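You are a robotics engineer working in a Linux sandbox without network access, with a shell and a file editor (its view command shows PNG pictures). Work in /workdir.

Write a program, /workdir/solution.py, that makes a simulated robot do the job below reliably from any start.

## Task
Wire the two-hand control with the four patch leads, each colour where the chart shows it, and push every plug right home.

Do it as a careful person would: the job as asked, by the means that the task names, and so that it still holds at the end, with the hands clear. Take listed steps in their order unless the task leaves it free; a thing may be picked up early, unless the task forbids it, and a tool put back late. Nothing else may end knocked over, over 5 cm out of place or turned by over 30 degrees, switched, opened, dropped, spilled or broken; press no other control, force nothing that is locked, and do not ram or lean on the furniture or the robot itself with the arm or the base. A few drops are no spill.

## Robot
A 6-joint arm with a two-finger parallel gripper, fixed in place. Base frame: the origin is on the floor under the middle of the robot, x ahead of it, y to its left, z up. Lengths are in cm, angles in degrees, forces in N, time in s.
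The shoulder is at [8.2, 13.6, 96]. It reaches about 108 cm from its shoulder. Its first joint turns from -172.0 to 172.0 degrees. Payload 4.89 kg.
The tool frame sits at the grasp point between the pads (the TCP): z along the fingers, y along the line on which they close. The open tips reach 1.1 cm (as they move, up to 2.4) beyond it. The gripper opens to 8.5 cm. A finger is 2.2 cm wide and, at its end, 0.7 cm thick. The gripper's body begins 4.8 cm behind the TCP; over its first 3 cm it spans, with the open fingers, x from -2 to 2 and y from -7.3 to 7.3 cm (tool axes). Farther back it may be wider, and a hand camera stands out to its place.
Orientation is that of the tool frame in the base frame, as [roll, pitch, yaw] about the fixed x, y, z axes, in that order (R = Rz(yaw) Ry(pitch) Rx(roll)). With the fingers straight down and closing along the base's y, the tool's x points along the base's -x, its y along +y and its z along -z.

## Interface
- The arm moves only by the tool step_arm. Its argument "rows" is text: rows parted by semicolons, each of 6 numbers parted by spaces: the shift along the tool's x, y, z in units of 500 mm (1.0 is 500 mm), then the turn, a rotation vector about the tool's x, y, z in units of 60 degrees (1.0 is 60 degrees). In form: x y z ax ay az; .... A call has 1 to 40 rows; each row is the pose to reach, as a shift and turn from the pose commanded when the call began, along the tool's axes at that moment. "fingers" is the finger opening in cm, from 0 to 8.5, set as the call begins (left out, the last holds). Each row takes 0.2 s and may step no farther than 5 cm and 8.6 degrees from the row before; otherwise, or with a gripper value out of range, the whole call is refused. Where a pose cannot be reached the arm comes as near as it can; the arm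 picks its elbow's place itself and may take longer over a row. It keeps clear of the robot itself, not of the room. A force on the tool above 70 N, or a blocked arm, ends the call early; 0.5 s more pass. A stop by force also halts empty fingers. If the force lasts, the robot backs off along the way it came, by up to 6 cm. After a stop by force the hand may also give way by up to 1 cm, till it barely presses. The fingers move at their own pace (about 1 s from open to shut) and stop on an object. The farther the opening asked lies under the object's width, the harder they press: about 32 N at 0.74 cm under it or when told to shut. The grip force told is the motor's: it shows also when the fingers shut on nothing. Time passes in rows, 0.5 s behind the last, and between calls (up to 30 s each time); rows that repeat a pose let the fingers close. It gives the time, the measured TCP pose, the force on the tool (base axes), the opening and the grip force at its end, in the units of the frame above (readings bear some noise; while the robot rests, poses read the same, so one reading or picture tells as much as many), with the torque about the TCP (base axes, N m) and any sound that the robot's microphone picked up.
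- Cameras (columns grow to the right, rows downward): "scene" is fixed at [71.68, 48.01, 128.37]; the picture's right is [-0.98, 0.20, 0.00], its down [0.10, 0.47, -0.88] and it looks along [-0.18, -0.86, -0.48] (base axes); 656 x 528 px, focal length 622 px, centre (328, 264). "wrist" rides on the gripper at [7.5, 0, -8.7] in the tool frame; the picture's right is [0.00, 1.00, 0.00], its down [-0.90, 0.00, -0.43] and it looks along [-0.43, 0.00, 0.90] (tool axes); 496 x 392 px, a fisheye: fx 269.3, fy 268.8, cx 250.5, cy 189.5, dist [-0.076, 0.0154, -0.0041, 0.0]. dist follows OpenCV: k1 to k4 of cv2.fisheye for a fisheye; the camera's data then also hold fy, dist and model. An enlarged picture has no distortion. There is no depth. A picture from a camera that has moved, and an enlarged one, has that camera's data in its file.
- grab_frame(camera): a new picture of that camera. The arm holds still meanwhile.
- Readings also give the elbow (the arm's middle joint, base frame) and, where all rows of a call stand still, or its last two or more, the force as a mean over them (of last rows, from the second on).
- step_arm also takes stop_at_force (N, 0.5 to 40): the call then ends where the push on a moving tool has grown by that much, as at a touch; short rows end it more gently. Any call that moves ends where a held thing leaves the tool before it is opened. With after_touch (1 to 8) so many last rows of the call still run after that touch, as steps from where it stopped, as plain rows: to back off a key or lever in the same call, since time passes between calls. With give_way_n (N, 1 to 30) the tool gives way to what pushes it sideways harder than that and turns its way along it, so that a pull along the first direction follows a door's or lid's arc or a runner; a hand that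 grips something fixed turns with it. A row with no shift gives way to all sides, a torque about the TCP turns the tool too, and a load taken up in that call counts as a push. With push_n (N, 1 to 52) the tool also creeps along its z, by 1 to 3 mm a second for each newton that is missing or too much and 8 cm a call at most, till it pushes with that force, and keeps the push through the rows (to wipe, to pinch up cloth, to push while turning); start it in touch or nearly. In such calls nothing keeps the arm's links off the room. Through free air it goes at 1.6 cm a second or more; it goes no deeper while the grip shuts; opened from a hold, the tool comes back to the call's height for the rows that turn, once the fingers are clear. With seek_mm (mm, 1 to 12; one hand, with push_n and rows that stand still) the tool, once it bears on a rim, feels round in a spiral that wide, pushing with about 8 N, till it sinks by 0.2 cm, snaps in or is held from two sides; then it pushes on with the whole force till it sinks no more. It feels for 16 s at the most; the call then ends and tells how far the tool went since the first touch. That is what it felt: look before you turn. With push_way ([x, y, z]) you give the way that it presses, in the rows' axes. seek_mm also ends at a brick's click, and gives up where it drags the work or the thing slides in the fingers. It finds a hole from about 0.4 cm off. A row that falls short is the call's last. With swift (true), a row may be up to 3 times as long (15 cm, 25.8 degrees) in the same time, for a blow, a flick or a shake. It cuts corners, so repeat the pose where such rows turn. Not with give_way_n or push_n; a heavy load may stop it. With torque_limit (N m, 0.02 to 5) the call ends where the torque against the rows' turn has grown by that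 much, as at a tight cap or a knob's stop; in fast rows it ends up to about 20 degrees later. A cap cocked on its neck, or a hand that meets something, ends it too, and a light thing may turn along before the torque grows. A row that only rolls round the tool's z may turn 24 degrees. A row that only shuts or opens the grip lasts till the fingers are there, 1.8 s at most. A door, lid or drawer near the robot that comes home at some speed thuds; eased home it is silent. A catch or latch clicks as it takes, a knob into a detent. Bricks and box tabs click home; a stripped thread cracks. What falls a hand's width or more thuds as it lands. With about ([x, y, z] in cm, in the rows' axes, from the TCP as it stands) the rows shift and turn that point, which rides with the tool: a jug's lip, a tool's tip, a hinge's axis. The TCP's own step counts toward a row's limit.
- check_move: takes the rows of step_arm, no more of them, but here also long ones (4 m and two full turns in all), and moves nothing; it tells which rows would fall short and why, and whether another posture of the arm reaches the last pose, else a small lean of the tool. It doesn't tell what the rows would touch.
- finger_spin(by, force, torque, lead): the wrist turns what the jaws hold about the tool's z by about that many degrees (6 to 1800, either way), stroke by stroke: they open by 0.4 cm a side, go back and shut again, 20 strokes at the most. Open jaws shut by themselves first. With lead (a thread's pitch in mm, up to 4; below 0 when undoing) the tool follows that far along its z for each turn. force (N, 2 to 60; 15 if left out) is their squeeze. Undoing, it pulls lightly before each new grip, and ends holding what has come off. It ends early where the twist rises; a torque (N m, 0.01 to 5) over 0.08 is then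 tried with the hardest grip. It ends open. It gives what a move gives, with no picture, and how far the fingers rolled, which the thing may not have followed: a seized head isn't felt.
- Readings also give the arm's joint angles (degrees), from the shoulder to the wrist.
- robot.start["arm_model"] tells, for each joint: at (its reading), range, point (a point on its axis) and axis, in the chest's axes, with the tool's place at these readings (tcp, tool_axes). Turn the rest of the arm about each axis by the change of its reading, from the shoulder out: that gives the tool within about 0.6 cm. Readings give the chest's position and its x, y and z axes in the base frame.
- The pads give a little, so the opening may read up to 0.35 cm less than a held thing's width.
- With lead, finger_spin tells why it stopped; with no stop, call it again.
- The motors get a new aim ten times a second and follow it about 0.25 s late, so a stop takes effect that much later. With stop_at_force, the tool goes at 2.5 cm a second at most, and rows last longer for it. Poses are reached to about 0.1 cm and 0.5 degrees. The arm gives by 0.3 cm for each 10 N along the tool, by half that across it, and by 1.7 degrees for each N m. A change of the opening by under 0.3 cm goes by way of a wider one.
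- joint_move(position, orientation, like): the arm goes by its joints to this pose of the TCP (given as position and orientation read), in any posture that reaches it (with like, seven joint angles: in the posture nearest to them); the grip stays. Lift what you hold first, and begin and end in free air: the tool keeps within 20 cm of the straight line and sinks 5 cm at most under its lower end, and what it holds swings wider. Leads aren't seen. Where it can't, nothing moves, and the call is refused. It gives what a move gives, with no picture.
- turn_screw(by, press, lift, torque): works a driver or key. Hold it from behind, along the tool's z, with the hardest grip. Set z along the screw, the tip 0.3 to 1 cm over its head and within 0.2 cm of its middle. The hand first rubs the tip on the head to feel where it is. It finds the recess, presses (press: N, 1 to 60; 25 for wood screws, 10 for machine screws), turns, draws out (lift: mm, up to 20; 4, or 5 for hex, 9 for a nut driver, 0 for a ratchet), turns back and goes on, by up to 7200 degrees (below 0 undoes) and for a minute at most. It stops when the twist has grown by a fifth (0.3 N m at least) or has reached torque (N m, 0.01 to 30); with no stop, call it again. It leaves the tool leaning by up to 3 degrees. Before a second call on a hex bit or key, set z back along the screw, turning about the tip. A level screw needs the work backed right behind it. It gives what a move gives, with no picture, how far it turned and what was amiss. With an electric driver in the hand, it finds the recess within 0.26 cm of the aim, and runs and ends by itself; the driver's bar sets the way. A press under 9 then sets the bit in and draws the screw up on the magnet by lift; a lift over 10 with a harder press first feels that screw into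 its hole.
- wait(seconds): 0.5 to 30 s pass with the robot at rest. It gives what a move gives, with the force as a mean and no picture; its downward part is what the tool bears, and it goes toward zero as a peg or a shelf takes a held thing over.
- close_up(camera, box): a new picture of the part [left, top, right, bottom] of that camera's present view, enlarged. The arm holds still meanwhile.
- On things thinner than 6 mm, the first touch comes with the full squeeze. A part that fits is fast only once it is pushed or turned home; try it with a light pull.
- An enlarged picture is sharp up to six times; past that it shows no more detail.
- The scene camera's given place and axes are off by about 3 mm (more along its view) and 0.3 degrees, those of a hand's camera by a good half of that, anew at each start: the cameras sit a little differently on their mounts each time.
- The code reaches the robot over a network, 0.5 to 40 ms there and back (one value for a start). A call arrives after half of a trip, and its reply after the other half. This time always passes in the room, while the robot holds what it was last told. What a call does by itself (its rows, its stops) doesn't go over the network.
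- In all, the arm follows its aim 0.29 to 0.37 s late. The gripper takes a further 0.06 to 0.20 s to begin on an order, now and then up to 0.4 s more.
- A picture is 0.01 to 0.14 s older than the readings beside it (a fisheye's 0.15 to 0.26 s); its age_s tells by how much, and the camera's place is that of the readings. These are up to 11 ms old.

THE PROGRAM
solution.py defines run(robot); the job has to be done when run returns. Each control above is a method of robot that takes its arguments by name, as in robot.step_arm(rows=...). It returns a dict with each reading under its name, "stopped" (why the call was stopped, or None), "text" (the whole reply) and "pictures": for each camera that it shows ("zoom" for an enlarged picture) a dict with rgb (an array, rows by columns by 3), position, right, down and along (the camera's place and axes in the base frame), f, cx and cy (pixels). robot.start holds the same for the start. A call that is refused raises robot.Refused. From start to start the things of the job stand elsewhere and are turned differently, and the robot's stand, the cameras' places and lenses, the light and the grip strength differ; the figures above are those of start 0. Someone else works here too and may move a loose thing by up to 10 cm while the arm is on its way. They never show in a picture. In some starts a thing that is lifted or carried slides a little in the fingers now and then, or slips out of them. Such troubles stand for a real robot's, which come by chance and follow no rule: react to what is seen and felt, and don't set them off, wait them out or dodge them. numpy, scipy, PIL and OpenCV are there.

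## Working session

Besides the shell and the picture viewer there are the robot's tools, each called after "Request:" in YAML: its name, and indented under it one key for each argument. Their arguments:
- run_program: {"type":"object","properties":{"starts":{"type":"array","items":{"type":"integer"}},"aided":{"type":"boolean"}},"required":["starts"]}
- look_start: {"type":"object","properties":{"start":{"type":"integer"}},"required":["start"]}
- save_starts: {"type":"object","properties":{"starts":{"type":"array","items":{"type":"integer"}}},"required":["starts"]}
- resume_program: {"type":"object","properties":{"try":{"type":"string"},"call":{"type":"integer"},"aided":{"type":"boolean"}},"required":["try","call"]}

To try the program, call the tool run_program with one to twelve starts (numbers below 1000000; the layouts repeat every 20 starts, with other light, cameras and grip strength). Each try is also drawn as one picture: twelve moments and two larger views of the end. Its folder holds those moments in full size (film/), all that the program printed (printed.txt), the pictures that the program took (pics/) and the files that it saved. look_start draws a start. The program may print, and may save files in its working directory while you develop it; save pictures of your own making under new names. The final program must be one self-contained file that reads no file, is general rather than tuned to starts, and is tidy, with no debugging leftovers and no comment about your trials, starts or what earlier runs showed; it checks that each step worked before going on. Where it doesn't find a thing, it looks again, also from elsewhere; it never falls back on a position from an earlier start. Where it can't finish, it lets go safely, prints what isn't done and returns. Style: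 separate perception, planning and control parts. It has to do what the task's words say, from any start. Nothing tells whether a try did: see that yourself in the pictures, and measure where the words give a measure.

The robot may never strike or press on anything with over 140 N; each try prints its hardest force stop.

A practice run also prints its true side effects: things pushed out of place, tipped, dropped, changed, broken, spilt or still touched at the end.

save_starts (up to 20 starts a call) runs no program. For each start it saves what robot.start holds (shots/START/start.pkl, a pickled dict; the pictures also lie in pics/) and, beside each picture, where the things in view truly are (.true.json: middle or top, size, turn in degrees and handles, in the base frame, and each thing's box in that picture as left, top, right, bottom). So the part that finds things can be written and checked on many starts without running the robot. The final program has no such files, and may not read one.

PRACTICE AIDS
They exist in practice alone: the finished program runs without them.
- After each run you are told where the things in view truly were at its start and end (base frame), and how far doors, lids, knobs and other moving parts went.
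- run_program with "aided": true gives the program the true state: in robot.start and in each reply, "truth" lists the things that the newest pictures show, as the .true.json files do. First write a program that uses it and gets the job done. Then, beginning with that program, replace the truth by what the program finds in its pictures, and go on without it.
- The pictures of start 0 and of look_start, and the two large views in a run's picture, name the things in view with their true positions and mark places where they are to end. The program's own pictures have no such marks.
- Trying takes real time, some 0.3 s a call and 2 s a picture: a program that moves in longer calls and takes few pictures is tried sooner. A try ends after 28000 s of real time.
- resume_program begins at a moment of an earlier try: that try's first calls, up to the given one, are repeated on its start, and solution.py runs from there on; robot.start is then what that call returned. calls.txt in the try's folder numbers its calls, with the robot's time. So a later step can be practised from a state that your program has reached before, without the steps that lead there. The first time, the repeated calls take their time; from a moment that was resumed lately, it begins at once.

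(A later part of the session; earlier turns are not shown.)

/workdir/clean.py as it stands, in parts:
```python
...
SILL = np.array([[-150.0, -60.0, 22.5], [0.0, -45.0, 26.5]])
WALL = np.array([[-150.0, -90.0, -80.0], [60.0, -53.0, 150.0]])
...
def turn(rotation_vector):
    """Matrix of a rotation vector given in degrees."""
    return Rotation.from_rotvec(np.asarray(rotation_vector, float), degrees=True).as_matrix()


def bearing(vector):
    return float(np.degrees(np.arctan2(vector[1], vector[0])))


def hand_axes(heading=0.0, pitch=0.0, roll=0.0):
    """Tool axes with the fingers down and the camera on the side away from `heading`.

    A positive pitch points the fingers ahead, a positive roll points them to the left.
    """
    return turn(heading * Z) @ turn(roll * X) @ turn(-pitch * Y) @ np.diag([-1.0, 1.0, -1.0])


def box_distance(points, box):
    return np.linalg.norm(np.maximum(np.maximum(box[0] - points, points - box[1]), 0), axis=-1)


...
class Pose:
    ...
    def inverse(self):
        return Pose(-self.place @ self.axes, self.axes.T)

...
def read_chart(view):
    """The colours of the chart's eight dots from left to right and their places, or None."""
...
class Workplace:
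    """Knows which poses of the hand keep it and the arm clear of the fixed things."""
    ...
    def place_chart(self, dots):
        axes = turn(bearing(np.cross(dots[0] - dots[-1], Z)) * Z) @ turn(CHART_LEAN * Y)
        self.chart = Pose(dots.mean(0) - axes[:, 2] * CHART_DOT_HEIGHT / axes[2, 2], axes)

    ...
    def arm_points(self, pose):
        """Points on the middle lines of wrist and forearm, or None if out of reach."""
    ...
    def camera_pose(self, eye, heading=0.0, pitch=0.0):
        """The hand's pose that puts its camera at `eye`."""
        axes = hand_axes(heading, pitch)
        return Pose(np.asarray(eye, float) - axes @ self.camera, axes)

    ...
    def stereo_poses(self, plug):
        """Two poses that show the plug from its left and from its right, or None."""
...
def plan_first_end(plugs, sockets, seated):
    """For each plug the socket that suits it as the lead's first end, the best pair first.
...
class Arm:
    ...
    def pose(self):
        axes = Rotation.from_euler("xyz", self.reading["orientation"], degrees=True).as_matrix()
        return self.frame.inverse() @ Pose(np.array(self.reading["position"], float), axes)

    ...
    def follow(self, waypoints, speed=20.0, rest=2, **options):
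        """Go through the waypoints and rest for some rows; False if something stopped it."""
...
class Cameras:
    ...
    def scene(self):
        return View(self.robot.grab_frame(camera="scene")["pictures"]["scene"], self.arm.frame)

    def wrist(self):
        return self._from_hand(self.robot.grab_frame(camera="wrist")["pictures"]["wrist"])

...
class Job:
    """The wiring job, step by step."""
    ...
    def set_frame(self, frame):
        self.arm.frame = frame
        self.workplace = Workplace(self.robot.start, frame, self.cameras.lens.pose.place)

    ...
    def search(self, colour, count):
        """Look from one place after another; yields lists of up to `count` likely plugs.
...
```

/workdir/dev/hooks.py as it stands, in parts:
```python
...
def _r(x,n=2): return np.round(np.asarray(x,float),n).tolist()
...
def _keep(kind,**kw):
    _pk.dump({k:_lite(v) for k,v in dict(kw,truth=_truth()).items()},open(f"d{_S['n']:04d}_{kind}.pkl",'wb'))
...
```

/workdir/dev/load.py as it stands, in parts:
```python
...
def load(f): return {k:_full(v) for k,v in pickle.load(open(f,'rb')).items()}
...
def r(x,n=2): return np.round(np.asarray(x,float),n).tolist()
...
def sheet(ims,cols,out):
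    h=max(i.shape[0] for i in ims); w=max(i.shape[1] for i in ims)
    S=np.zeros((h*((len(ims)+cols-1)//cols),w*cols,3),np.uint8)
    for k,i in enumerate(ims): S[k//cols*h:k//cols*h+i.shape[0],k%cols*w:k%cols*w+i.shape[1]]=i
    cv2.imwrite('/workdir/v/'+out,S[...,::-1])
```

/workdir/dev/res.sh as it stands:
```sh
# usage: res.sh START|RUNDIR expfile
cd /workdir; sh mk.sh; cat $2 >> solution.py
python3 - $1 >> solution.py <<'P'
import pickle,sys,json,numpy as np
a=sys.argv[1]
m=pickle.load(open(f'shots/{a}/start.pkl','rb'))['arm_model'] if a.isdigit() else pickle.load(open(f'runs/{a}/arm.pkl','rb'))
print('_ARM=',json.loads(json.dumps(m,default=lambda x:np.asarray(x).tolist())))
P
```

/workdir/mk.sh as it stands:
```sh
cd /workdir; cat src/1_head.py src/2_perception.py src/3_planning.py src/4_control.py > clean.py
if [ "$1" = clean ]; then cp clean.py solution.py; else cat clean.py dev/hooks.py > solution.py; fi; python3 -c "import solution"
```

Request:
run_program:
  starts: [12,15,16,17,18,19,3,4,7,8,13,14]
  aided: true

```text
start 12: the program ran to its end; ended at 441 s after 234 calls; force stops 0; side effects: none; picture: runs/018_start12/film.png
truly, at the start (base frame, cm): red patch lead middle [47.5, -17.2, 74.3]; red plug middle [58.2, -22.5, 74.6], turned -131.0 degrees; red plug middle [54.2, -27.0, 74.6], turned -131.0 degrees; yellow patch lead middle [61.3, -12.3, 74.3]; yellow plug middle [71.3, -18.7, 74.6], turned -137.0 degrees; yellow plug middle [66.9, -22.7, 74.6], turned -137.0 degrees; black patch lead middle [18.8, -36.5, 74.1]; black plug middle [27.5, -44.6, 74.6], turned -147.0 degrees; black plug middle [22.5, -47.8, 74.6], turned -147.0 degrees; blue patch lead middle [6.7, -59.1, 74.3]; blue plug middle [16.6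, -65.8, 74.6], turned -139.0 degrees; blue plug middle [12.1, -69.7, 74.6], turned -139.0 degrees; left hand button middle [56.7, -37.2, 81.6], slid to -0.0 (shut 0.0, open 0.4); right hand button middle [37.2, -56.7, 81.6], slid to -0.0 (shut 0.0, open 0.4); wiring chart middle [69.8, -55.4, 87.3], turned -128.0 degrees
truly, at the end (base frame, cm): red patch lead middle [43.3, -27.3, 76.1]; red plug middle [54.5, -31.9, 78.2], turned -135.0 degrees; red plug middle [48.0, -38.4, 78.2], turned -135.0 degrees; yellow patch lead middle [37.0, -36.9, 77.2]; yellow plug middle [35.0, -51.4, 78.2], turned -135.0 degrees; yellow plug middle [51.4, -35.0, 78.2], turned -135.0 degrees; black patch lead middle [29.0, -41.9, 76.1]; black plug middle [41.5, -44.9, 78.2], turned -135.0 degrees; black plug middle [31.9, -54.5, 78.2], turned -135.0 degrees; blue patch lead middle [34.9, -37.3, 76.5]; blue plug middle [38.4, -48.0, 78.2], turned -135.0 degrees; blue plug middle [44.9, -41.5, 78.2], turned -135.0 degrees; left hand button middle [56.7, -37.2, 81.6], slid to -0.0 (shut 0.0, open 0.4); right hand button middle [37.2, -56.7, 81.6], slid to -0.0 (shut 0.0, open 0.4)
truly, parts that move: left hand button slides from 0 (shut) to 4 (open) mm: -0 at the start, -0 to -0 on the way, -0 at the end; right hand button slides from 0 (shut) to 4 (open) mm: -0 at the start, -0 to -0 on the way, -0 at the end
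All eight plugs are right home.
 real 489 cpu 16

start 15: the program ran to its end; ended at 469 s after 241 calls; force stops 0; side effects: none; picture: runs/018_start15/film.png
truly, at the start (base frame, cm): red patch lead middle [52.5, -13.1, 74.3]; red plug middle [57.9, -23.7, 74.6], turned -168.0 degrees; red plug middle [52.1, -25.0, 74.6], turned -168.0 degrees; yellow patch lead middle [72.3, -10.2, 74.3]; yellow plug middle [80.5, -18.8, 74.6], turned -151.0 degrees; yellow plug middle [75.2, -21.7, 74.6], turned -151.0 degrees; black patch lead middle [23.3, -38.3, 74.1]; black plug middle [33.9, -43.7, 74.6], turned -131.0 degrees; black plug middle [30.0, -48.1, 74.6], turned -131.0 degrees; blue patch lead middle [19.0, -54.9, 74.3]; blue plug middle [30.4, -58.5, 74.6], turned -122.0 degrees; blue plug middle [27.2, -63.5, 74.6], turned -122.0 degrees; right hand button middle [47.8, -53.2, 81.6], slid to -0.0 (shut 0.0, open 0.4)
truly, at the end (base frame, cm): red patch lead middle [54.0, -23.6, 76.2]; red plug middle [65.1, -28.4, 78.2], turned -135.0 degrees; red plug middle [58.6, -34.9, 78.2], turned -135.0 degrees; yellow patch lead middle [47.6, -33.5, 77.2]; yellow plug middle [45.6, -47.9, 78.2], turned -135.0 degrees; yellow plug middle [62.0, -31.5, 78.2], turned -135.0 degrees; black patch lead middle [39.7, -38.3, 76.1]; black plug middle [52.1, -41.4, 78.2], turned -135.0 degrees; black plug middle [42.5, -51.0, 78.2], turned -135.0 degrees; blue patch lead middle [45.1, -34.0, 76.6]; blue plug middle [49.0, -44.5, 78.2], turned -135.0 degrees; blue plug middle [55.5, -38.0, 78.2], turned -135.0 degrees; left hand button middle [67.3, -33.7, 81.6], slid to -0.0 (shut 0.0, open 0.4); right hand button middle [47.8, -53.2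, 81.6], slid to -0.0 (shut 0.0, open 0.4)
truly, parts that move: right hand button slides from 0 (shut) to 4 (open) mm: -0 at the start, -0 to -0 on the way, -0 at the end; left hand button slides from 0 (shut) to 4 (open) mm: -0 at the start, -0 to -0 on the way, -0 at the end
All eight plugs are right home.
 real 514 cpu 17

start 16: the program ran to its end; ended at 592 s after 369 calls; force stops 0; side effects: none; picture: runs/018_start16/film.png
truly, at the start (base frame, cm): red patch lead middle [62.4, -10.2, 74.3]; red plug middle [70.1, -19.3, 74.6], turned -154.0 degrees; red plug middle [64.7, -21.9, 74.6], turned -154.0 degrees; yellow patch lead middle [78.4, -17.3, 74.3]; yellow plug middle [88.3, -24.0, 74.6], turned -139.0 degrees; yellow plug middle [83.8, -27.9, 74.6], turned -139.0 degrees; black patch lead middle [27.6, -38.6, 74.3]; black plug middle [34.8, -48.0, 74.6], turned -157.0 degrees; black plug middle [29.3, -50.3, 74.6], turned -157.0 degrees; blue patch lead middle [24.8, -62.9, 74.3]; blue plug middle [34.5, -69.8, 74.6], turned -140.0 degrees; blue plug middle [29.9, -73.6, 74.6], turned -140.0 degrees; black workpiece middle [79.5, -3.2, 75.2], turned -135.0 degrees; left hand button middle [67.3, -33.7, 81.6], slid to -0.0 (shut 0.0, open 0.4); brass thumb nut middle [81.8, 9.0, 75.1], turned -135.0 degrees; red workpiece middle [85.6, -8.5, 75.2], turned -135.0 degrees
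truly, at the end (base frame, cm): red patch lead middle [54.0, -23.7, 76.1]; red plug middle [65.1, -28.4, 78.2], turned -135.0 degrees; red plug middle [58.6, -34.9, 78.2], turned -135.0 degrees; yellow patch lead middle [47.7, -33.6, 76.8]; yellow plug middle [45.6, -47.9, 78.2], turned -135.0 degrees; yellow plug middle [62.0, -31.5, 78.2], turned -135.0 degrees; black patch lead middle [39.7, -38.3, 76.2]; black plug middle [52.1, -41.4, 78.2], turned -135.0 degrees; black plug middle [42.5, -51.0, 78.2], turned -135.0 degrees; blue patch lead middle [24.8, -62.9, 74.3]; blue plug middle [34.5, -69.8, 74.6], turned -140.0 degrees; blue plug middle [29.9, -73.6, 74.6], turned -140.0 degrees; left hand button middle [67.3, -33.7, 81.6], slid to -0.0 (shut 0.0, open 0.4); right hand button middle [47.8, -53.2, 81.6], slid to -0.0 (shut 0.0, open 0.4); wiring chart middle [67.4, -58.7, 87.3], turned -139.0 degrees
truly, parts that move: left hand button slides from 0 (shut) to 4 (open) mm: -0 at the start, -0 to -0 on the way, -0 at the end; right hand button slides from 0 (shut) to 4 (open) mm: -0 at the start, -0 to -0 on the way, -0 at the end
s now the measured one).
Lead blue: the arm was stopped on its way (stopped in row 6: the arm was blocked (forearm on something outside); the commanded pose is now the measured one).
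Lead blue: the arm was stopped on its way (stopped in row 6: the arm was blocked (forearm on something outside); the commanded pose is now the measured one).
Lead blue: the arm was stopped on its way (stopped in row 6: the arm was blocked; the commanded pose is now the measured one).
Lead blue: the arm was stopped on its way (stopped in row 6: the arm was blocked (forearm on something outside); the commanded pose is now the measured one).
Not done: no plug is right home in sockets [4, 6], counted from the left.
 real 623 cpu 24

start 17: the program ran to its end; ended at 455 s after 240 calls; force stops 0; side effects: none; picture: runs/018_start17/film.png
truly, at the start (base frame, cm): red patch lead middle [55.5, -20.3, 74.1]; red plug middle [66.0, -25.9, 74.6], turned -133.0 degrees; red plug middle [61.9, -30.3, 74.6], turned -133.0 degrees; yellow patch lead middle [71.9, -17.4, 74.3]; yellow plug middle [81.0, -25.0, 74.6], turned -144.0 degrees; yellow plug middle [76.2, -28.5, 74.6], turned -144.0 degrees; black patch lead middle [34.8, -41.4, 74.1]; black plug middle [43.5, -49.6, 74.6], turned -147.0 degrees; black plug middle [38.5, -52.7, 74.6], turned -147.0 degrees; blue patch lead middle [18.5, -69.2, 74.3]; blue plug middle [30.3, -69.9, 74.6], turned -108.0 degrees; blue plug middle [28.5, -75.6, 74.6], turned -108.0 degrees; right hand button middle [51.3, -63.8, 81.6], slid to -0.0 (shut 0.0, open 0.4); left hand button middle [70.9, -44.3, 81.6], slid to -0.0 (shut 0.0, open 0.4)
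truly, at the end (base frame, cm): red patch lead middle [57.5, -34.3, 76.1]; red plug middle [68.7, -39.0, 78.2], turned -135.0 degrees; red plug middle [62.2, -45.5, 78.2], turned -135.0 degrees; yellow patch lead middle [51.2, -44.2, 77.1]; yellow plug middle [49.1, -58.5, 78.2], turned -135.0 degrees; yellow plug middle [65.5, -42.1, 78.2], turned -135.0 degrees; black patch lead middle [43.1, -49.0, 76.1]; black plug middle [55.6, -52.0, 78.2], turned -135.0 degrees; black plug middle [46.0, -61.6, 78.2], turned -135.0 degrees; blue patch lead middle [48.9, -44.5, 76.4]; blue plug middle [52.5, -55.1, 78.2], turned -135.0 degrees; blue plug middle [59.0, -48.6, 78.2], turned -135.0 degrees; left hand button middle [70.9, -44.3, 81.6], slid to -0.0 (shut 0.0, open 0.4); right hand button middle [51.3, -63.8, 81.6], slid to -0.0 (shut 0.0, open 0.4)
truly, parts that move: right hand button slides from 0 (shut) to 4 (open) mm: -0 at the start, -0 to -0 on the way, -0 at the end; left hand button slides from 0 (shut) to 4 (open) mm: -0 at the start, -0 to -0 on the way, -0 at the end
All eight plugs are right home.
 real 496 cpu 15

start 18: the program ran to its end; ended at 457 s after 241 calls; force stops 0; side effects: none; picture: runs/018_start18/film.png
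truly, at the start (base frame, cm): red patch lead middle [41.5, -15.1, 74.2]; red plug middle [53.2, -17.2, 74.6], turned -115.0 degrees; red plug middle [50.7, -22.6, 74.6], turned -115.0 degrees; yellow patch lead middle [68.4, -21.2, 74.3]; yellow plug middle [80.2, -19.4, 74.6], turned -95.0 degrees; yellow plug middle [79.6, -25.4, 74.6], turned -95.0 degrees; black patch lead middle [23.8, -41.5, 74.3]; black plug middle [35.6, -42.3, 74.6], turned -108.0 degrees; black plug middle [33.8, -48.1, 74.6], turned -108.0 degrees; blue patch lead middle [20.1, -50.4, 74.3]; blue plug middle [28.7, -58.7, 74.6], turned -149.0 degrees; blue plug middle [23.5, -61.7, 74.6], turned -149.0 degrees; right hand button middle [44.3, -49.6, 81.6], slid to -0.0 (shut 0.0, open 0.4); wiring chart middle [57.0, -62.4, 87.3], turned -134.0 degrees
truly, at the end (base frame, cm): red patch lead middle [50.4, -20.2, 76.1]; red plug middle [61.6, -24.8, 78.2], turned -135.0 degrees; red plug middle [55.1, -31.3, 78.2], turned -135.0 degrees; yellow patch lead middle [44.1, -30.0, 77.2]; yellow plug middle [42.1, -44.3, 78.2], turned -135.0 degrees; yellow plug middle [58.5, -27.9, 78.2], turned -135.0 degrees; black patch lead middle [36.1, -34.9, 76.1]; black plug middle [48.6, -37.8, 78.2], turned -135.0 degrees; black plug middle [39.0, -47.4, 78.2], turned -135.0 degrees; blue patch lead middle [41.8, -30.3, 76.4]; blue plug middle [45.5, -40.9, 78.2], turned -135.0 degrees; blue plug middle [52.0, -34.4, 78.2], turned -135.0 degrees; right hand button middle [44.3, -49.6, 81.6], slid to -0.0 (shut 0.0, open 0.4); left hand button middle [63.8, -30.1, 81.6], slid to -0.0 (shut 0.0, open 0.4); wiring chart middle [57.0, -62.4, 87.3], turned -134.0 degrees
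truly, parts that move: right hand button slides from 0 (shut) to 4 (open) mm: -0 at the start, -0 to -0 on the way, -0 at the end; left hand button slides from 0 (shut) to 4 (open) mm: -0 at the start, -0 to -0 on the way, -0 at the end
All eight plugs are right home.
 real 518 cpu 16

start 19: the program ran to its end; ended at 455 s after 236 calls; force stops 0; side effects: none; picture: runs/018_start19/film.png
truly, at the start (base frame, cm): red patch lead middle [52.2, -21.5, 74.3]; red plug middle [62.0, -28.4, 74.6], turned -140.0 degrees; red plug middle [57.4, -32.2, 74.6], turned -140.0 degrees; yellow patch lead middle [76.8, -22.8, 74.3]; yellow plug middle [88.4, -25.1, 74.6], turned -116.0 degrees; yellow plug middle [85.8, -30.5, 74.6], turned -116.0 degrees; black patch lead middle [37.6, -36.3, 74.3]; black plug middle [46.3, -44.5, 74.6], turned -148.0 degrees; black plug middle [41.2, -47.7, 74.6], turned -148.0 degrees; blue patch lead middle [30.8, -66.6, 74.3]; blue plug middle [39.2, -75.0, 74.6], turned -150.0 degrees; blue plug middle [34.0, -78.0, 74.6], turned -150.0 degrees; right hand button middle [51.3, -56.7, 81.6], slid to -0.0 (shut 0.0, open 0.4)
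truly, at the end (base frame, cm): red patch lead middle [57.4, -27.3, 76.2]; red plug middle [68.7, -31.9, 78.2], turned -135.0 degrees; red plug middle [62.2, -38.4, 78.2], turned -135.0 degrees; yellow patch lead middle [51.2, -37.0, 77.3]; yellow plug middle [49.1, -51.4, 78.2], turned -135.0 degrees; yellow plug middle [65.5, -35.0, 78.2], turned -135.0 degrees; black patch lead middle [43.2, -41.9, 76.1]; black plug middle [55.7, -44.9, 78.2], turned -135.0 degrees; black plug middle [46.0, -54.5, 78.2], turned -135.0 degrees; blue patch lead middle [49.0, -37.3, 76.4]; blue plug middle [52.5, -48.0, 78.2], turned -135.0 degrees; blue plug middle [59.0, -41.5, 78.2], turned -135.0 degrees; left hand button middle [70.9, -37.2, 81.6], slid to -0.0 (shut 0.0, open 0.4); right hand button middle [51.3, -56.7, 81.6], slid to -0.0 (shut 0.0, open 0.4); wiring chart middle [75.8, -55.6, 87.3], turned -136.0 degrees
truly, parts that move: right hand button slides from 0 (shut) to 4 (open) mm: -0 at the start, -0 to -0 on the way, -0 at the end; left hand button slides from 0 (shut) to 4 (open) mm: -0 at the start, -0 to -0 on the way, -0 at the end
All eight plugs are right home.
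 real 493 cpu 15

start 3: the program ran to its end; ended at 468 s after 253 calls; force stops 0; side effects: none; picture: runs/018_start3/film.png
truly, at the start (base frame, cm): red patch lead middle [52.4, -18.7, 74.2]; red plug middle [62.9, -24.3, 74.6], turned -133.0 degrees; red plug middle [58.8, -28.7, 74.6], turned -133.0 degrees; yellow patch lead middle [77.3, -21.8, 74.3]; yellow plug middle [87.5, -28.0, 74.6], turned -136.0 degrees; yellow plug middle [83.2, -32.2, 74.6], turned -136.0 degrees; black patch lead middle [29.9, -51.2, 74.3]; black plug middle [40.6, -56.4, 74.6], turned -131.0 degrees; black plug middle [36.7, -61.0, 74.6], turned -132.0 degrees; blue patch lead middle [21.7, -47.2, 74.2]; blue plug middle [31.9, -53.6, 74.6], turned -132.0 degrees; blue plug middle [27.3, -57.4, 74.6], turned -138.0 degrees; black workpiece middle [83.1, -6.7, 75.2], turned -135.0 degrees; left hand button middle [70.9, -37.2, 81.6], slid to -0.0 (shut 0.0, open 0.4); brass thumb nut middle [85.3, 5.4, 75.1], turned -135.0 degrees
truly, at the end (base frame, cm): red patch lead middle [57.4, -27.3, 76.2]; red plug middle [68.6, -31.9, 78.2], turned -135.0 degrees; red plug middle [62.2, -38.4, 78.2], turned -135.0 degrees; yellow patch lead middle [51.2, -37.1, 77.3]; yellow plug middle [49.1, -51.4, 78.2], turned -135.0 degrees; yellow plug middle [65.5, -35.0, 78.2], turned -135.0 degrees; black patch lead middle [43.2, -41.9, 76.0]; black plug middle [55.6, -44.9, 78.2], turned -135.0 degrees; black plug middle [46.0, -54.5, 78.2], turned -135.0 degrees; blue patch lead middle [48.8, -37.5, 76.5]; blue plug middle [52.5, -48.0, 78.2], turned -135.0 degrees; blue plug middle [59.0, -41.5, 78.2], turned -135.0 degrees; right hand button middle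 [51.3, -56.7, 81.6], slid to -0.0 (shut 0.0, open 0.4); left hand button middle [70.9, -37.2, 81.6], slid to -0.0 (shut 0.0, open 0.4)
truly, parts that move: left hand button slides from 0 (shut) to 4 (open) mm: -0 at the start, -0 to -0 on the way, -0 at the end; right hand button slides from 0 (shut) to 4 (open) mm: -0 at the start, -0 to -0 on the way, -0 at the end
All eight plugs are right home.
 real 514 cpu 16

start 4: the program ran to its end; ended at 442 s after 236 calls; force stops 0; side effects: none; picture: runs/018_start4/film.png
truly, at the start (base frame, cm): red patch lead middle [46.3, -8.9, 74.3]; red plug middle [57.0, -14.1, 74.6], turned -131.0 degrees; red plug middle [53.1, -18.6, 74.6], turned -131.0 degrees; yellow patch lead middle [64.8, -3.3, 74.3]; yellow plug middle [72.6, -12.5, 74.6], turned -157.0 degrees; yellow plug middle [67.0, -14.8, 74.6], turned -157.0 degrees; black patch lead middle [18.6, -33.0, 74.2]; black plug middle [27.5, -40.9, 74.6], turned -146.0 degrees; black plug middle [22.5, -44.2, 74.6], turned -146.0 degrees; blue patch lead middle [15.5, -58.7, 74.3]; blue plug middle [27.4, -58.7, 74.6], turned -105.0 degrees; blue plug middle [25.8, -64.5, 74.6], turned -105.0 degrees; right hand button middle [37.2, -49.6, 81.6], slid to -0.0 (shut 0.0, open 0.4)
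truly, at the end (base frame, cm): red patch lead middle [43.3, -20.2, 76.2]; red plug middle [54.5, -24.8, 78.2], turned -135.0 degrees; red plug middle [48.0, -31.3, 78.2], turned -135.0 degrees; yellow patch lead middle [37.2, -30.2, 77.1]; yellow plug middle [35.0, -44.3, 78.2], turned -135.0 degrees; yellow plug middle [51.4, -27.9, 78.2], turned -135.0 degrees; black patch lead middle [29.1, -34.8, 76.1]; black plug middle [41.5, -37.8, 78.2], turned -135.0 degrees; black plug middle [31.9, -47.5, 78.2], turned -135.0 degrees; blue patch lead middle [34.4, -30.6, 76.6]; blue plug middle [38.4, -40.9, 78.2], turned -135.0 degrees; blue plug middle [44.9, -34.4, 78.2], turned -135.0 degrees; left hand button middle [56.7, -30.1, 81.6], slid to -0.0 (shut 0.0, open 0.4); right hand button middle [37.2, -49.6, 81.6], slid to -0.0 (shut 0.0, open 0.4)
truly, parts that move: right hand button slides from 0 (shut) to 4 (open) mm: -0 at the start, -0 to -0 on the way, -0 at the end; left hand button slides from 0 (shut) to 4 (open) mm: -0 at the start, -0 to -0 on the way, -0 at the end
All eight plugs are right home.
 real 516 cpu 15

start 7: the program ran to its end; ended at 498 s after 260 calls; force stops 0; side effects: none; picture: runs/018_start7/film.png
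truly, at the start (base frame, cm): red patch lead middle [72.9, -7.5, 74.3]; red plug middle [81.4, -15.8, 74.6], turned -149.0 degrees; red plug middle [76.2, -18.9, 74.6], turned -149.0 degrees; yellow patch lead middle [82.6, -13.1, 74.3]; yellow plug middle [91.2, -18.3, 74.6], turned -114.0 degrees; yellow plug middle [88.7, -23.7, 74.6], turned -114.0 degrees; black patch lead middle [33.8, -37.9, 74.2]; black plug middle [43.3, -45.0, 74.6], turned -141.0 degrees; black plug middle [38.7, -48.7, 74.6], turned -141.0 degrees; blue patch lead middle [33.8, -50.9, 74.3]; blue plug middle [40.4, -60.8, 74.6], turned -162.0 degrees; blue plug middle [34.7, -62.7, 74.6], turned -162.0 degrees; right hand button middle [58.4, -49.7, 81.6], slid to -0.0 (shut 0.0, open 0.4); left hand button middle [77.9, -30.1, 81.6], slid to -0.0 (shut 0.0, open 0.4)
truly, at the end (base frame, cm): red patch lead middle [64.5, -20.2, 76.2]; red plug middle [75.7, -24.8, 78.2], turned -135.0 degrees; red plug middle [69.2, -31.3, 78.2], turned -135.0 degrees; yellow patch lead middle [58.8, -30.5, 77.7]; yellow plug middle [56.2, -44.3, 78.2], turned -135.0 degrees; yellow plug middle [72.6, -27.9, 78.2], turned -135.0 degrees; black patch lead middle [50.3, -34.8, 76.0]; black plug middle [62.7, -37.8, 78.2], turned -135.0 degrees; black plug middle [53.1, -47.5, 78.2], turned -135.0 degrees; blue patch lead middle [56.1, -30.3, 76.4]; blue plug middle [59.6, -40.9, 78.2], turned -135.0 degrees; blue plug middle [66.1, -34.4, 78.2], turned -135.0 degrees; left hand button middle [77.9, -30.1, 81.6], slid to -0.0 (shut 0.0, open 0.4); right hand button middle [58.4, -49.7, 81.6], slid to -0.0 (shut 0.0, open 0.4); wiring chart middle [73.9, -62.0, 87.3], turned -137.0 degrees
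truly, parts that move: right hand button slides from 0 (shut) to 4 (open) mm: -0 at the start, -0 to -0 on the way, -0 at the end; left hand button slides from 0 (shut) to 4 (open) mm: -0 at the start, -0 to -0 on the way, -0 at the end
Lead yellow: the plug slipped out of the fingers.
All eight plugs are right home.
 real 553 cpu 17

start 8: the program ran to its end; ended at 446 s after 236 calls; force stops 0; side effects: none; picture: runs/018_start8/film.png
truly, at the start (base frame, cm): red patch lead middle [43.5, -22.2, 74.2]; red plug middle [53.8, -28.1, 74.6], turned -135.0 degrees; red plug middle [49.6, -32.4, 74.6], turned -135.0 degrees; yellow patch lead middle [67.0, -17.9, 74.3]; yellow plug middle [78.2, -22.0, 74.6], turned -124.0 degrees; yellow plug middle [74.8, -26.9, 74.6], turned -124.0 degrees; black patch lead middle [31.8, -37.5, 74.3]; black plug middle [39.0, -47.0, 74.6], turned -158.0 degrees; black plug middle [33.4, -49.3, 74.6], turned -158.0 degrees; blue patch lead middle [20.0, -67.8, 74.3]; blue plug middle [31.9, -67.4, 74.6], turned -103.0 degrees; blue plug middle [30.5, -73.2, 74.6], turned -103.0 degrees
truly, at the end (base frame, cm): red patch lead middle [50.5, -27.1, 76.2]; red plug middle [61.6, -31.9, 78.2], turned -135.0 degrees; red plug middle [55.1, -38.4, 78.2], turned -135.0 degrees; yellow patch lead middle [44.1, -37.0, 77.2]; yellow plug middle [42.1, -51.4, 78.2], turned -135.0 degrees; yellow plug middle [58.5, -35.0, 78.2], turned -135.0 degrees; black patch lead middle [36.2, -41.9, 76.0]; black plug middle [48.6, -44.9, 78.2], turned -135.0 degrees; black plug middle [39.0, -54.5, 78.2], turned -135.0 degrees; blue patch lead middle [41.7, -37.4, 76.6]; blue plug middle [45.5, -48.0, 78.2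], turned -135.0 degrees; blue plug middle [52.0, -41.5, 78.2], turned -135.0 degrees; right hand button middle [44.3, -56.7, 81.6], slid to -0.0 (shut 0.0, open 0.4); left hand button middle [63.8, -37.2, 81.6], slid to -0.0 (shut 0.0, open 0.4); wiring chart middle [76.2, -53.2, 87.3], turned -127.0 degrees
truly, parts that move: left hand button slides from 0 (shut) to 4 (open) mm: -0 at the start, -0 to -0 on the way, -0 at the end; right hand button slides from 0 (shut) to 4 (open) mm: -0 at the start, -0 to -0 on the way, -0 at the end
All eight plugs are right home.
 real 489 cpu 17

start 13: the program ran to its end; ended at 478 s after 255 calls; force stops 0; side effects: none; picture: runs/018_start13/film.png
truly, at the start (base frame, cm): red patch lead middle [70.1, -11.2, 74.3]; red plug middle [75.3, -21.9, 74.6], turned -169.0 degrees; red plug middle [69.5, -23.0, 74.6], turned -169.0 degrees; yellow patch lead middle [83.8, -4.4, 74.3]; yellow plug middle [92.7, -12.3, 74.6], turned -146.0 degrees; yellow plug middle [87.7, -15.6, 74.6], turned -146.0 degrees; black patch lead middle [40.4, -46.2, 74.4]; black plug middle [52.2, -45.9, 74.6], turned -108.0 degrees; black plug middle [50.1, -54.5, 74.6], turned -118.0 degrees; blue patch lead middle [44.3, -56.0, 74.3]; blue plug middle [52.6, -63.9, 74.6], turned -151.0 degrees; blue plug middle [47.9, -67.8, 74.6], turned -150.0 degrees
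truly, at the end (base frame, cm): red patch lead middle [68.0, -23.7, 76.2]; red plug middle [79.3, -28.4, 78.2], turned -135.0 degrees; red plug middle [72.8, -34.9, 78.2], turned -135.0 degrees; yellow patch lead middle [61.7, -33.5, 77.4]; yellow plug middle [59.7, -47.9, 78.2], turned -135.0 degrees; yellow plug middle [76.1, -31.5, 78.2], turned -135.0 degrees; black patch lead middle [53.8, -38.4, 76.1]; black plug middle [66.3, -41.4, 78.2], turned -135.0 degrees; black plug middle [56.6, -51.0, 78.2], turned -135.0 degrees; blue patch lead middle [59.6, -33.8, 76.4]; blue plug middle [63.1, -44.5, 78.2], turned -135.0 degrees; blue plug middle [69.7, -38.0, 78.2], turned -135.0 degrees; right hand button middle [61.9, -53.2, 81.6], slid to -0.0 (shut 0.0, open 0.4); left hand button middle [81.5, -33.7, 81.6], slid to -0.0 (shut 0.0, open 0.4)
truly, parts that move: left hand button slides from 0 (shut) to 4 (open) mm: -0 at the start, -0 to -0 on the way, -0 at the end; right hand button slides from 0 (shut) to 4 (open) mm: -0 at the start, -0 to -0 on the way, -0 at the end
Lead blue: the plug slipped out of the fingers.
All eight plugs are right home.
 real 549 cpu 17

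start 14: the program ran to its end; ended at 483 s after 250 calls; force stops 0; side effects: none; picture: runs/018_start14/film.png
truly, at the start (base frame, cm): red patch lead middle [57.5, -2.9, 74.3]; red plug middle [68.4, -7.7, 74.6], turned -129.0 degrees; red plug middle [64.6, -12.4, 74.6], turned -129.0 degrees; yellow patch lead middle [85.7, -5.7, 74.3]; yellow plug middle [90.8, -16.5, 74.6], turned -170.0 degrees; yellow plug middle [84.9, -17.6, 74.6], turned -170.0 degrees; black patch lead middle [29.3, -29.0, 74.2]; black plug middle [40.0, -34.2, 74.6], turned -130.0 degrees; black plug middle [36.2, -38.7, 74.6], turned -130.0 degrees; blue patch lead middle [22.3, -53.9, 74.3]; blue plug middle [34.1, -55.9, 74.6], turned -115.0 degrees; blue plug middle [31.5, -61.4, 74.6], turned -115.0 degrees; right hand button middle [47.8, -46.1, 81.6], slid to -0.0 (shut 0.0, open 0.4)
truly, at the end (base frame, cm): red patch lead middle [53.9, -16.7, 76.1]; red plug middle [65.1, -21.3, 78.2], turned -135.0 degrees; red plug middle [58.6, -27.8, 78.2], turned -135.0 degrees; yellow patch lead middle [47.6, -26.4, 77.3]; yellow plug middle [45.6, -40.8, 78.2], turned -135.0 degrees; yellow plug middle [62.0, -24.4, 78.2], turned -135.0 degrees; black patch lead middle [39.7, -31.3, 76.1]; black plug middle [52.1, -34.3, 78.2], turned -135.0 degrees; black plug middle [42.5, -43.9, 78.2], turned -135.0 degrees; blue patch lead middle [45.2, -26.9, 76.5]; blue plug middle [49.0, -37.4, 78.2], turned -135.0 degrees; blue plug middle [55.5, -30.9, 78.2], turned -135.0 degrees; right hand button middle [47.8, -46.1, 81.6], slid to -0.0 (shut 0.0, open 0.4); left hand button middle [67.3, -26.6, 81.6], slid to -0.0 (shut 0.0, open 0.4); wiring chart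 middle [70.9, -51.6, 87.3], turned -140.0 degrees
truly, parts that move: right hand button slides from 0 (shut) to 4 (open) mm: -0 at the start, -0 to -0 on the way, -0 at the end; left hand button slides from 0 (shut) to 4 (open) mm: -0 at the start, -0 to -0 on the way, -0 at the end
All eight plugs are right home.
 real 556 cpu 16
```

```bash
cd /workdir; python3 dev/sum.py 018 | awk '/^==/{n=0} n++<7' | cut -c1-150; grep -n -B8 -m1 "blocked" runs/018_start16/log.txt | cut -c1-170; grep -m2 "calib\|chart" runs/018_start16/log.txt
```

```text
== 018_start3 surveys 12 loose 8 miss 2 regrip 0 lay 0
   [68 114s] press False [0.11, 15.92, 4.5] w 1.3 21], [-0.47, 15.97, 4.33], [0.11, 15.92, 4.5]]
   [95 170s] held False black c[-5.24, -2.48, 4.15] h1 s5.3 ERR[0.02, 0.02, 0.04] dh1 ds4.3 0.88/1 moved [-0.09, 0.0, -0.33] w 1.29
   [99 176s] press False [0.12, -2.48, 4.14] w 1.29 8], [-0.46, -2.48, 4.16], [0.12, -2.48, 4.14]]
   [101 178s] held True black c[-5.07, -2.58, 4.06] h0 s-4.8 ERR[-0.09, 0.06, -0.04] dh1 ds-0.8 1.0/1 moved [0.06, -0.06, 0.32] w 1.29
== 018_start4 surveys 10 loose 8 miss 1 regrip 0 lay 0
   [104 184s] held False black c[-5.23, -15.84, 4.38] h-0 s6.9 ERR[0.01, -0.0, 0.1] dh-0 ds6.9 0.9/1 moved [0.0, 0.05, -0.45] w 1.23
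   [108 189s] press False [0.08, -15.96, 4.15] w 1.23 ], [-0.38, -15.96, 4.1], [0.08, -15.96, 4.15]]
   [110 191s] held True black c[-5.16, -16.02, 4.05] h0 s-6.8 ERR[-0.13, 0.03, -0.03] dh2 ds0.2 1.0/1 moved [0.04, 0.01, 0.44] w 1.23
== 018_start7 surveys 13 loose 9 miss 0 regrip 0 lay 0
   [36 73s] held False black c[-5.38, -2.51, 4.27] h-1 s5.3 ERR[-0.05, -0.09, 0.15] dh-3 ds-3.7 1.0/1 moved [0.17, -0.01, -0.34] w 1.25
   [188 358s] !! stopped in row 5: the held thing left the tool; the commanded pose is now the measured one None
   Lead yellow: the plug slipped out of the fingers.
== 018_start8 surveys 10 loose 8 miss 1 regrip 0 lay 0
   [31 52s] held False black c[-5.19, -2.46, 4.23] h-0 s3.4 ERR[0.1, -0.02, -0.04] dh-0 ds2.4 0.88/1 moved [-0.03, -0.03, -0.23] w 1.3
   [58 102s] held False black c[-5.27, -16.05, 4.36] h-0 s5.7 ERR[0.16, -0.03, -0.01] dh-0 ds5.7 0.88/1 moved [-0.02, -0.09, -0.38] w 1.23
   [62 108s] press False [0.12, -15.98, 4.2] w 1.23 14], [-0.4, -16.01, 4.2], [0.12, -15.98, 4.2]]
   [64 109s] held True black c[-5.21, -15.87, 4.13] h-0 s-5.0 ERR[0.08, 0.0, -0.04] dh2 ds-0.0 1.0/1 moved [0.07, 0.01, 0.36] w 1.23
== 018_start12 surveys 10 loose 8 miss 0 regrip 0 lay 0
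   [180 349s] held False yellow c[-5.34, 11.7, 4.38] h-0 s3.7 ERR[-0.05, -0.03, -0.16] dh-0 ds0.7 1.0/1 moved [-0.05, -0.03, -0.25] w 1.24
== 018_start13 surveys 11 loose 9 miss 2 regrip 0 lay 0
   [30 54s] held False black c[-5.29, -2.4, 4.28] h1 s4.0 ERR[0.02, -0.14, -0.01] dh-0 ds3.0 0.9/1 moved [-0.1, -0.01, -0.26] w 1.26
   [34 60s] press False [0.06, -2.41, 4.08] w 1.26 2], [-0.38, -2.37, 4.21], [0.06, -2.41, 4.08]]
   [36 62s] held True black c[-5.35, -2.36, 4.06] h-0 s-3.4 ERR[-0.04, -0.11, -0.13] dh-0 ds-0.4 1.0/1 moved [0.05, 0.03, 0.23] w 1.26
   [58 103s] held False black c[-5.33, -15.88, 4.4] h-0 s5.4 ERR[0.13, -0.05, 0.0] dh-0 ds5.4 0.9/1 moved [-0.01, -0.03, -0.34] w 1.22
   [62 109s] press False [0.12, -15.99, 4.18] w 1.22 , [-0.42, -15.97, 4.33], [0.12, -15.99, 4.18]]
   [64 110s] held True black c[-5.12, -16.03, 4.15] h0 s-4.9 ERR[-0.02, 0.01, -0.15] dh1 ds0.1 1.0/1 moved [0.1, -0.0, 0.32] w 1.22
== 018_start14 surveys 12 loose 8 miss 1 regrip 1 lay 0
   [35 63s] held False black c[-5.04, -2.47, 4.36] h0 s4.8 ERR[0.12, -0.02, -0.01] dh1 ds4.8 0.9/1 moved [-0.1, -0.02, -0.33] w 1.25
   [39 69s] press False [0.09, -2.35, 4.08] w 1.25 5], [-0.41, -2.31, 4.17], [0.09, -2.35, 4.08]]
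   [41 70s] held True black c[-5.17, -2.36, 4.02] h0 s-4.6 ERR[0.14, -0.05, -0.06] dh1 ds0.4 1.0/1 moved [0.07, 0.02, 0.31] w 1.25
   [64 113s] held False black c[-5.19, -16.18, 4.29] h-0 s4.4 ERR[0.09, -0.08, -0.09] dh-1 ds2.4 0.88/1 moved [-0.07, -0.12, -0.29] w 1.22
   [243 473s] regrip
== 018_start15 surveys 10 loose 8 miss 0 regrip 0 lay 0
== 018_start16 surveys 34 loose 6 miss 1 regrip 0 lay 0
   [110 206s] held False black c[-5.22, -15.91, 4.25] h-0 s4.0 ERR[-0.03, -0.08, -0.04] dh-0 ds4.0 0.9/1 moved [0.04, -0.01, -0.26] w 1.25
   [114 212s] press False [0.1, -16.05, 4.19] w 1.25 .19], [-0.4, -16.0, 4.2], [0.1, -16.05, 4.19]]
   [116 214s] held True black c[-5.1, -16.08, 4.22] h-0 s-4.3 ERR[-0.13, -0.04, -0.08] dh1 ds-0.3 1.0/1 moved [0.06, -0.0, 0.28] w 1.25
   [131 235s] !! stopped in row 7: the arm was blocked; the commanded pose is now the measured one None
   Lead blue: the arm was stopped on its way (stopped in row 7: the arm was blocked; the commanded pose is now the measured one).
   [137 243s] !! stopped in row 6: the arm was blocked (forearm on something outside); the commanded pose is now the measured one None
== 018_start17 surveys 10 loose 8 miss 0 regrip 0 lay 0
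== 018_start18 surveys 12 loose 8 miss 1 regrip 0 lay 0
   [61 110s] held False black c[-5.03, -16.04, 4.07] h-0 s4.5 ERR[0.13, -0.02, -0.0] dh-0 ds4.5 0.88/1 moved [-0.09, -0.08, -0.3] w 1.27
   [65 115s] press False [0.1, -16.04, 4.18] w 1.27 3], [-0.38, -15.97, 4.2], [0.1, -16.04, 4.18]]
   [67 117s] held True black c[-5.19, -16.04, 4.13] h-1 s-3.8 ERR[0.11, -0.02, -0.14] dh-1 ds0.2 1.0/1 moved [0.08, 0.01, 0.26] w 1.27
== 018_start19 surveys 12 loose 8 miss 0 regrip 0 lay 0
36-[110 206s] held False black c[-5.22, -15.91, 4.25] h-0 s4.0 ERR[-0.03, -0.08, -0.04] dh-0 ds4.0 0.9/1 moved [0.04, -0.01, -0.26] w 1.25
37-[110 206s] socket [0.0, -0.0, 0.01]
38-[114 212s] press False [0.1, -16.05, 4.19] w 1.25 trail [[1.85, -2.42, 4.13], [-2.48, -15.91, 4.18], [-1.47, -15.89, 4.22], [-0.82, -16.05, 4.19], [-0.4, -16.0, 4.2], 
39-[116 214s] held True black c[-5.1, -16.08, 4.22] h-0 s-4.3 ERR[-0.13, -0.04, -0.08] dh1 ds-0.3 1.0/1 moved [0.06, -0.0, 0.28] w 1.25
40-[116 214s] socket [0.0, 0.0, 0.01]
41-[122 224s] press True [1.82, -16.01, 4.15] w 1.25 trail [[-1.42, -16.07, 4.17], [-0.86, -16.01, 4.21], [-0.45, -15.94, 4.18], [1.61, -16.01, 4.22], [1.81, -16.01, 4.21
42-[126 230s] seat black c[-0.9, -16.02, 4.19] h-0 s-0.4 ERR[-0.1, -0.05, -0.11] dh-0 ds-0.4 1.0/1
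43-[128 232s] survey [5.0, -41.0] blue(5,-41 h-5 1.00) blue(6,-35 h-5 1.00)
44:[131 235s] !! stopped in row 7: the arm was blocked; the commanded pose is now the measured one None
[10 14s] calib 39 [0.5, -0.76, -0.5] mount [0.14, -0.11, 0.09] [0.11, -0.01, -0.12] 38 frame [57.54, -43.46, 73.9] -45.01
[12 17s] chart [20.6, -3.8, 14.5]
```

View /workdir/runs/018_start16/film.png

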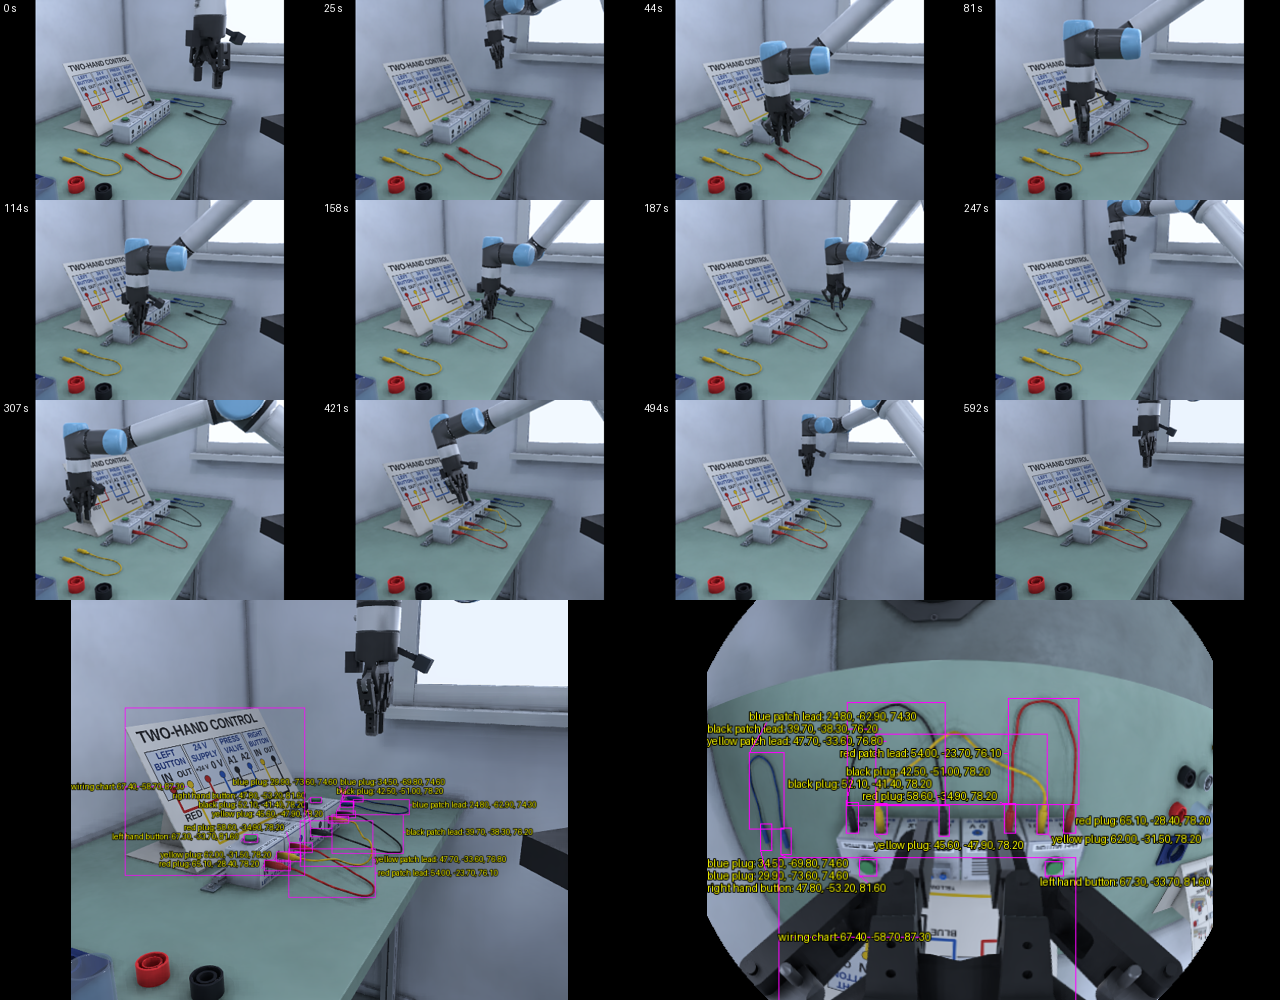

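```bash
cd /workdir; sed -n '127,138p' runs/018_start16/calls.txt | cut -c1-260; cd dev; cat > t25.py <<'E'
from load import *
import re
s=16
run=glob.glob(f'/workdir/data/018*start{s}')[0]
log=open(run+'/log.txt').read(); m=re.search(r'frame (\[.*?\]) (-?[\d.]+)',log)
R=turn(float(m[2])*Z); F=Pose(np.array(eval(m[1]))-R@[4.5,0,0],R)
st=pickle.load(open(f'/workdir/shots/{s}/start.pkl','rb'))
d=load(run+'/d0128_survey.pkl'); v=d['views'][0]
W=Workplace(st,F,v.tool.inverse()(v.pose.place)); print(s,'shoulder',r(W.shoulder,0),W.hand_offset,W.upper_arm,W.forearm,W.wrist_link,W.hand_length)
W.place_chart(read_chart(load(run+'/d0012_chart.pkl')['view'])[1])
for p,n in plan_first_end(d['out'],[3,5],{0,2,4,7}):
    print(r(p.middle),n)
    for P in W.stereo_poses(p): 
        A=W.arm_points(P); print(r(P.place,1),r(P.axes[:,2]),bearing(-P.axes[:,0]),r(A[[4,5,8,11,18,19]],1),box_distance(A,SILL).min(),box_distance(A,WALL).min())
print(st['arm_model'])
E
python3 t25.py
```

```text
127 232.4 s step_arm
128 232.4 s grab_frame
129 234.7 s step_arm
130 234.7 s close_up
131 237.3 s step_arm
132 238.3 s step_arm
133 240.3 s step_arm
134 240.3 s grab_frame
135 242.7 s step_arm
136 242.7 s close_up
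137 244.3 s step_arm
138 245.4 s step_arm
16 shoulder [-63.0, -6.0, 22.0] 13.396600000000001 42.49989040510783 39.20648786405017 9.997065 24.200000000000003
[5.7, -34.9, 0.65] 5
[10.8, -26.7, 11.1] [0.0, 0.0, -1.0] -5.000000000000009 [[10.8, -26.7, 35.3], [-4.1, -34.3, 35.3], [-11.4, -30.7, 39.3], [-18.7, -27.2, 43.2], [-35.8, -18.8, 52.3], [-4.9, -36.1, 35.3]] 12.530757954010877 16.877801793450217
[9.8, -38.0, 11.1] [0.0, 0.0, -1.0] -5.000000000000009 [[9.8, -38.0, 35.3], [-6.0, -43.6, 35.3], [-12.9, -39.0, 38.8], [-19.9, -34.3, 42.2], [-36.1, -23.5, 50.2], [-7.1, -45.3, 35.3]] 8.843332528985833 7.723744451422995
[5.0, -40.8, 0.65] 5
[10.1, -29.3, 11.1] [0.0, 0.0, -1.0] -2.0000000000000036 [[10.1, -29.3, 35.3], [-5.0, -36.4, 35.3], [-12.2, -32.6, 39.2], [-19.4, -28.8, 43.1], [-36.2, -19.8, 52.2], [-5.9, -38.2, 35.3]] 11.146310838873054 14.784962424255575
[9.1, -40.7, 11.1] [0.0, 0.0, -1.0] -2.0000000000000036 [[9.1, -40.7, 35.3], [-6.8, -45.8, 35.3], [-13.6, -40.9, 38.7], [-20.5, -36.0, 42.0], [-36.5, -24.5, 49.8], [-8.0, -47.4, 35.3]] 8.843332528985826 5.622347823472666
{'at': [-20.5, -2.41, 0.0, 112.8, 110.39, 90.0, -20.5], 'range': [[-170.0, 170.0], [-95.0, 112.0], [0.0, 0.0], [2.0, 164.0], [-66.0, 273.0], [-170.0, 170.0], [-175.0, 175.0]], 'point': [[6.0, 0.0, 0.0], [10.83, 12.93, 0.0], [10.83, 12.93, 0.0], [4.57, 1.28, 42.46], [38.99, -11.59, 28.8], [43.44, 0.31, 28.8], [52.8, -3.2, 18.8]], 'axis': [[0.0, 0.0, 1.0], [0.3503, 0.9367, 0.0], [0.0, 0.0, 0.0], [0.3503, 0.9367, 0.0], [-0.3503, -0.9367, 0.0], [-0.9367, 0.3503, 0.0], [0.0, 0.0, -1.0]], 'slides': [False, False, False, False, False, False, False], 'tcp': [52.8, -3.2, 4.6], 'tool_axes': [[-1.0, 0.0, 0.0], [0.0, 1.0, 0.0], [0.0, 0.0, -1.0]]}
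```

```bash
cd /workdir; cat dev/expbase.py > dev/exp.py; cat >> dev/exp.py <<'E'
def _wire(job):
    R=turn(-45.01*Z); job.set_frame(Pose(np.array([57.54,-43.46,73.9])-R@[4.5,0,0],R)); job.cameras.mount_error=Pose(np.array([0.14,-0.11,0.09]),turn([0.11,-0.01,-0.12]))
    P=job.arm.pose; print('blocked at',_r(P.place),_r(job.workplace.arm_points(P)[[5,19]],1))
    V=[job.cameras.scene()]
    job.arm.follow([Pose(np.array([0,-20,20.]),hand_axes())])
    for eye,h,p in (((-12,-14,40),-80,70),((-25,-14,40),-60,70),((0,-14,45),-90,70),((-14,-14,28),-80,80)):
        job.arm.follow([job.workplace.camera_pose(eye,h,p)]); V.append(job.cameras.wrist())
    _keep('room',views=V,out=None)
    job.arm.follow([Pose(np.array([-10,-10,28.]),hand_axes())])
Job.wire=_wire
E
sh dev/res.sh 16 dev/exp.py
```

```text
(no output)
```

Request:
resume_program:
  try: "018_start16"
  call: 131

```text
start 16: the program ran to its end; ended at 255 s after 16 calls; force stops 0; side effects: none; picture: runs/019_start16/film.png
truly, at the start (base frame, cm): red patch lead middle [62.4, -10.2, 74.3]; red plug middle [70.1, -19.3, 74.6], turned -154.0 degrees; red plug middle [64.7, -21.9, 74.6], turned -154.0 degrees; yellow patch lead middle [78.4, -17.3, 74.3]; yellow plug middle [88.3, -24.0, 74.6], turned -139.0 degrees; yellow plug middle [83.8, -27.9, 74.6], turned -139.0 degrees; black patch lead middle [27.6, -38.6, 74.3]; black plug middle [34.8, -48.0, 74.6], turned -157.0 degrees; black plug middle [29.3, -50.3, 74.6], turned -157.0 degrees; blue patch lead middle [24.8, -62.9, 74.3]; blue plug middle [34.5, -69.8, 74.6], turned -140.0 degrees; blue plug middle [29.9, -73.6, 74.6], turned -140.0 degrees; black workpiece middle [79.5, -3.2, 75.2], turned -135.0 degrees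; left hand button middle [67.3, -33.7, 81.6], slid to -0.0 (shut 0.0, open 0.4); brass thumb nut middle [81.8, 9.0, 75.1], turned -135.0 degrees; red workpiece middle [85.6, -8.5, 75.2], turned -135.0 degrees
truly, at the end (base frame, cm): red patch lead middle [53.9, -23.7, 76.2]; red plug middle [65.1, -28.4, 78.2], turned -135.0 degrees; red plug middle [58.6, -34.9, 78.2], turned -135.0 degrees; yellow patch lead middle [78.4, -17.3, 74.3]; yellow plug middle [88.3, -24.0, 74.6], turned -139.0 degrees; yellow plug middle [83.8, -27.9, 74.6], turned -139.0 degrees; black patch lead middle [39.7, -38.3, 76.2]; black plug middle [52.1, -41.4, 78.2], turned -135.0 degrees; black plug middle [42.5, -51.0, 78.2], turned -135.0 degrees; blue patch lead middle [24.8, -62.9, 74.3]; blue plug middle [34.5, -69.8, 74.6], turned -140.0 degrees; blue plug middle [29.9, -73.6, 74.6], turned -140.0 degrees; right hand button middle [47.8, -53.2, 81.6], slid to -0.0 (shut 0.0, open 0.4); left hand button middle [67.3, -33.7, 81.6], slid to -0.0 (shut 0.0, open 0.4); wiring chart middle [67.4, -58.7, 87.3], turned -139.0 degrees
truly, parts that move: left hand button slides from 0 (shut) to 4 (open) mm: -0 at the start, -0 to -0 on the way, -0 at the end; right hand button slides from 0 (shut) to 4 (open) mm: -0 at the start, -0 to -0 on the way, -0 at the end
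blocked at [9.94, -38.78, 12.84] [[-5.9, -44.2, 37.0], [-7.1, -45.9, 37.0]]
Not done: no plug is right home in sockets [1, 2, 3, 4, 5, 6, 7, 8], counted from the left.
 real 17 cpu 0
```

```bash
cd /workdir/dev; cat > t26.py <<'E'
from load import *
d=load(glob.glob('/workdir/runs/019_start16/d*_room.pkl')[0]); ims=[]
for k,v in enumerate(d['views']):
    im=np.clip(v.rgb*1.2,0,255).astype(np.uint8).copy(); ims.append(im); print(r(v.pose.place,1))
sheet(ims[:4],2,'room.png')
E
python3 t26.py
```

```text
[-41.5, 83.7, 39.0]
[-11.8, -14.2, 39.9]
[-24.9, -14.1, 39.9]
[-3.1, -13.9, 44.3]
[-3.3, -13.9, 43.9]
```

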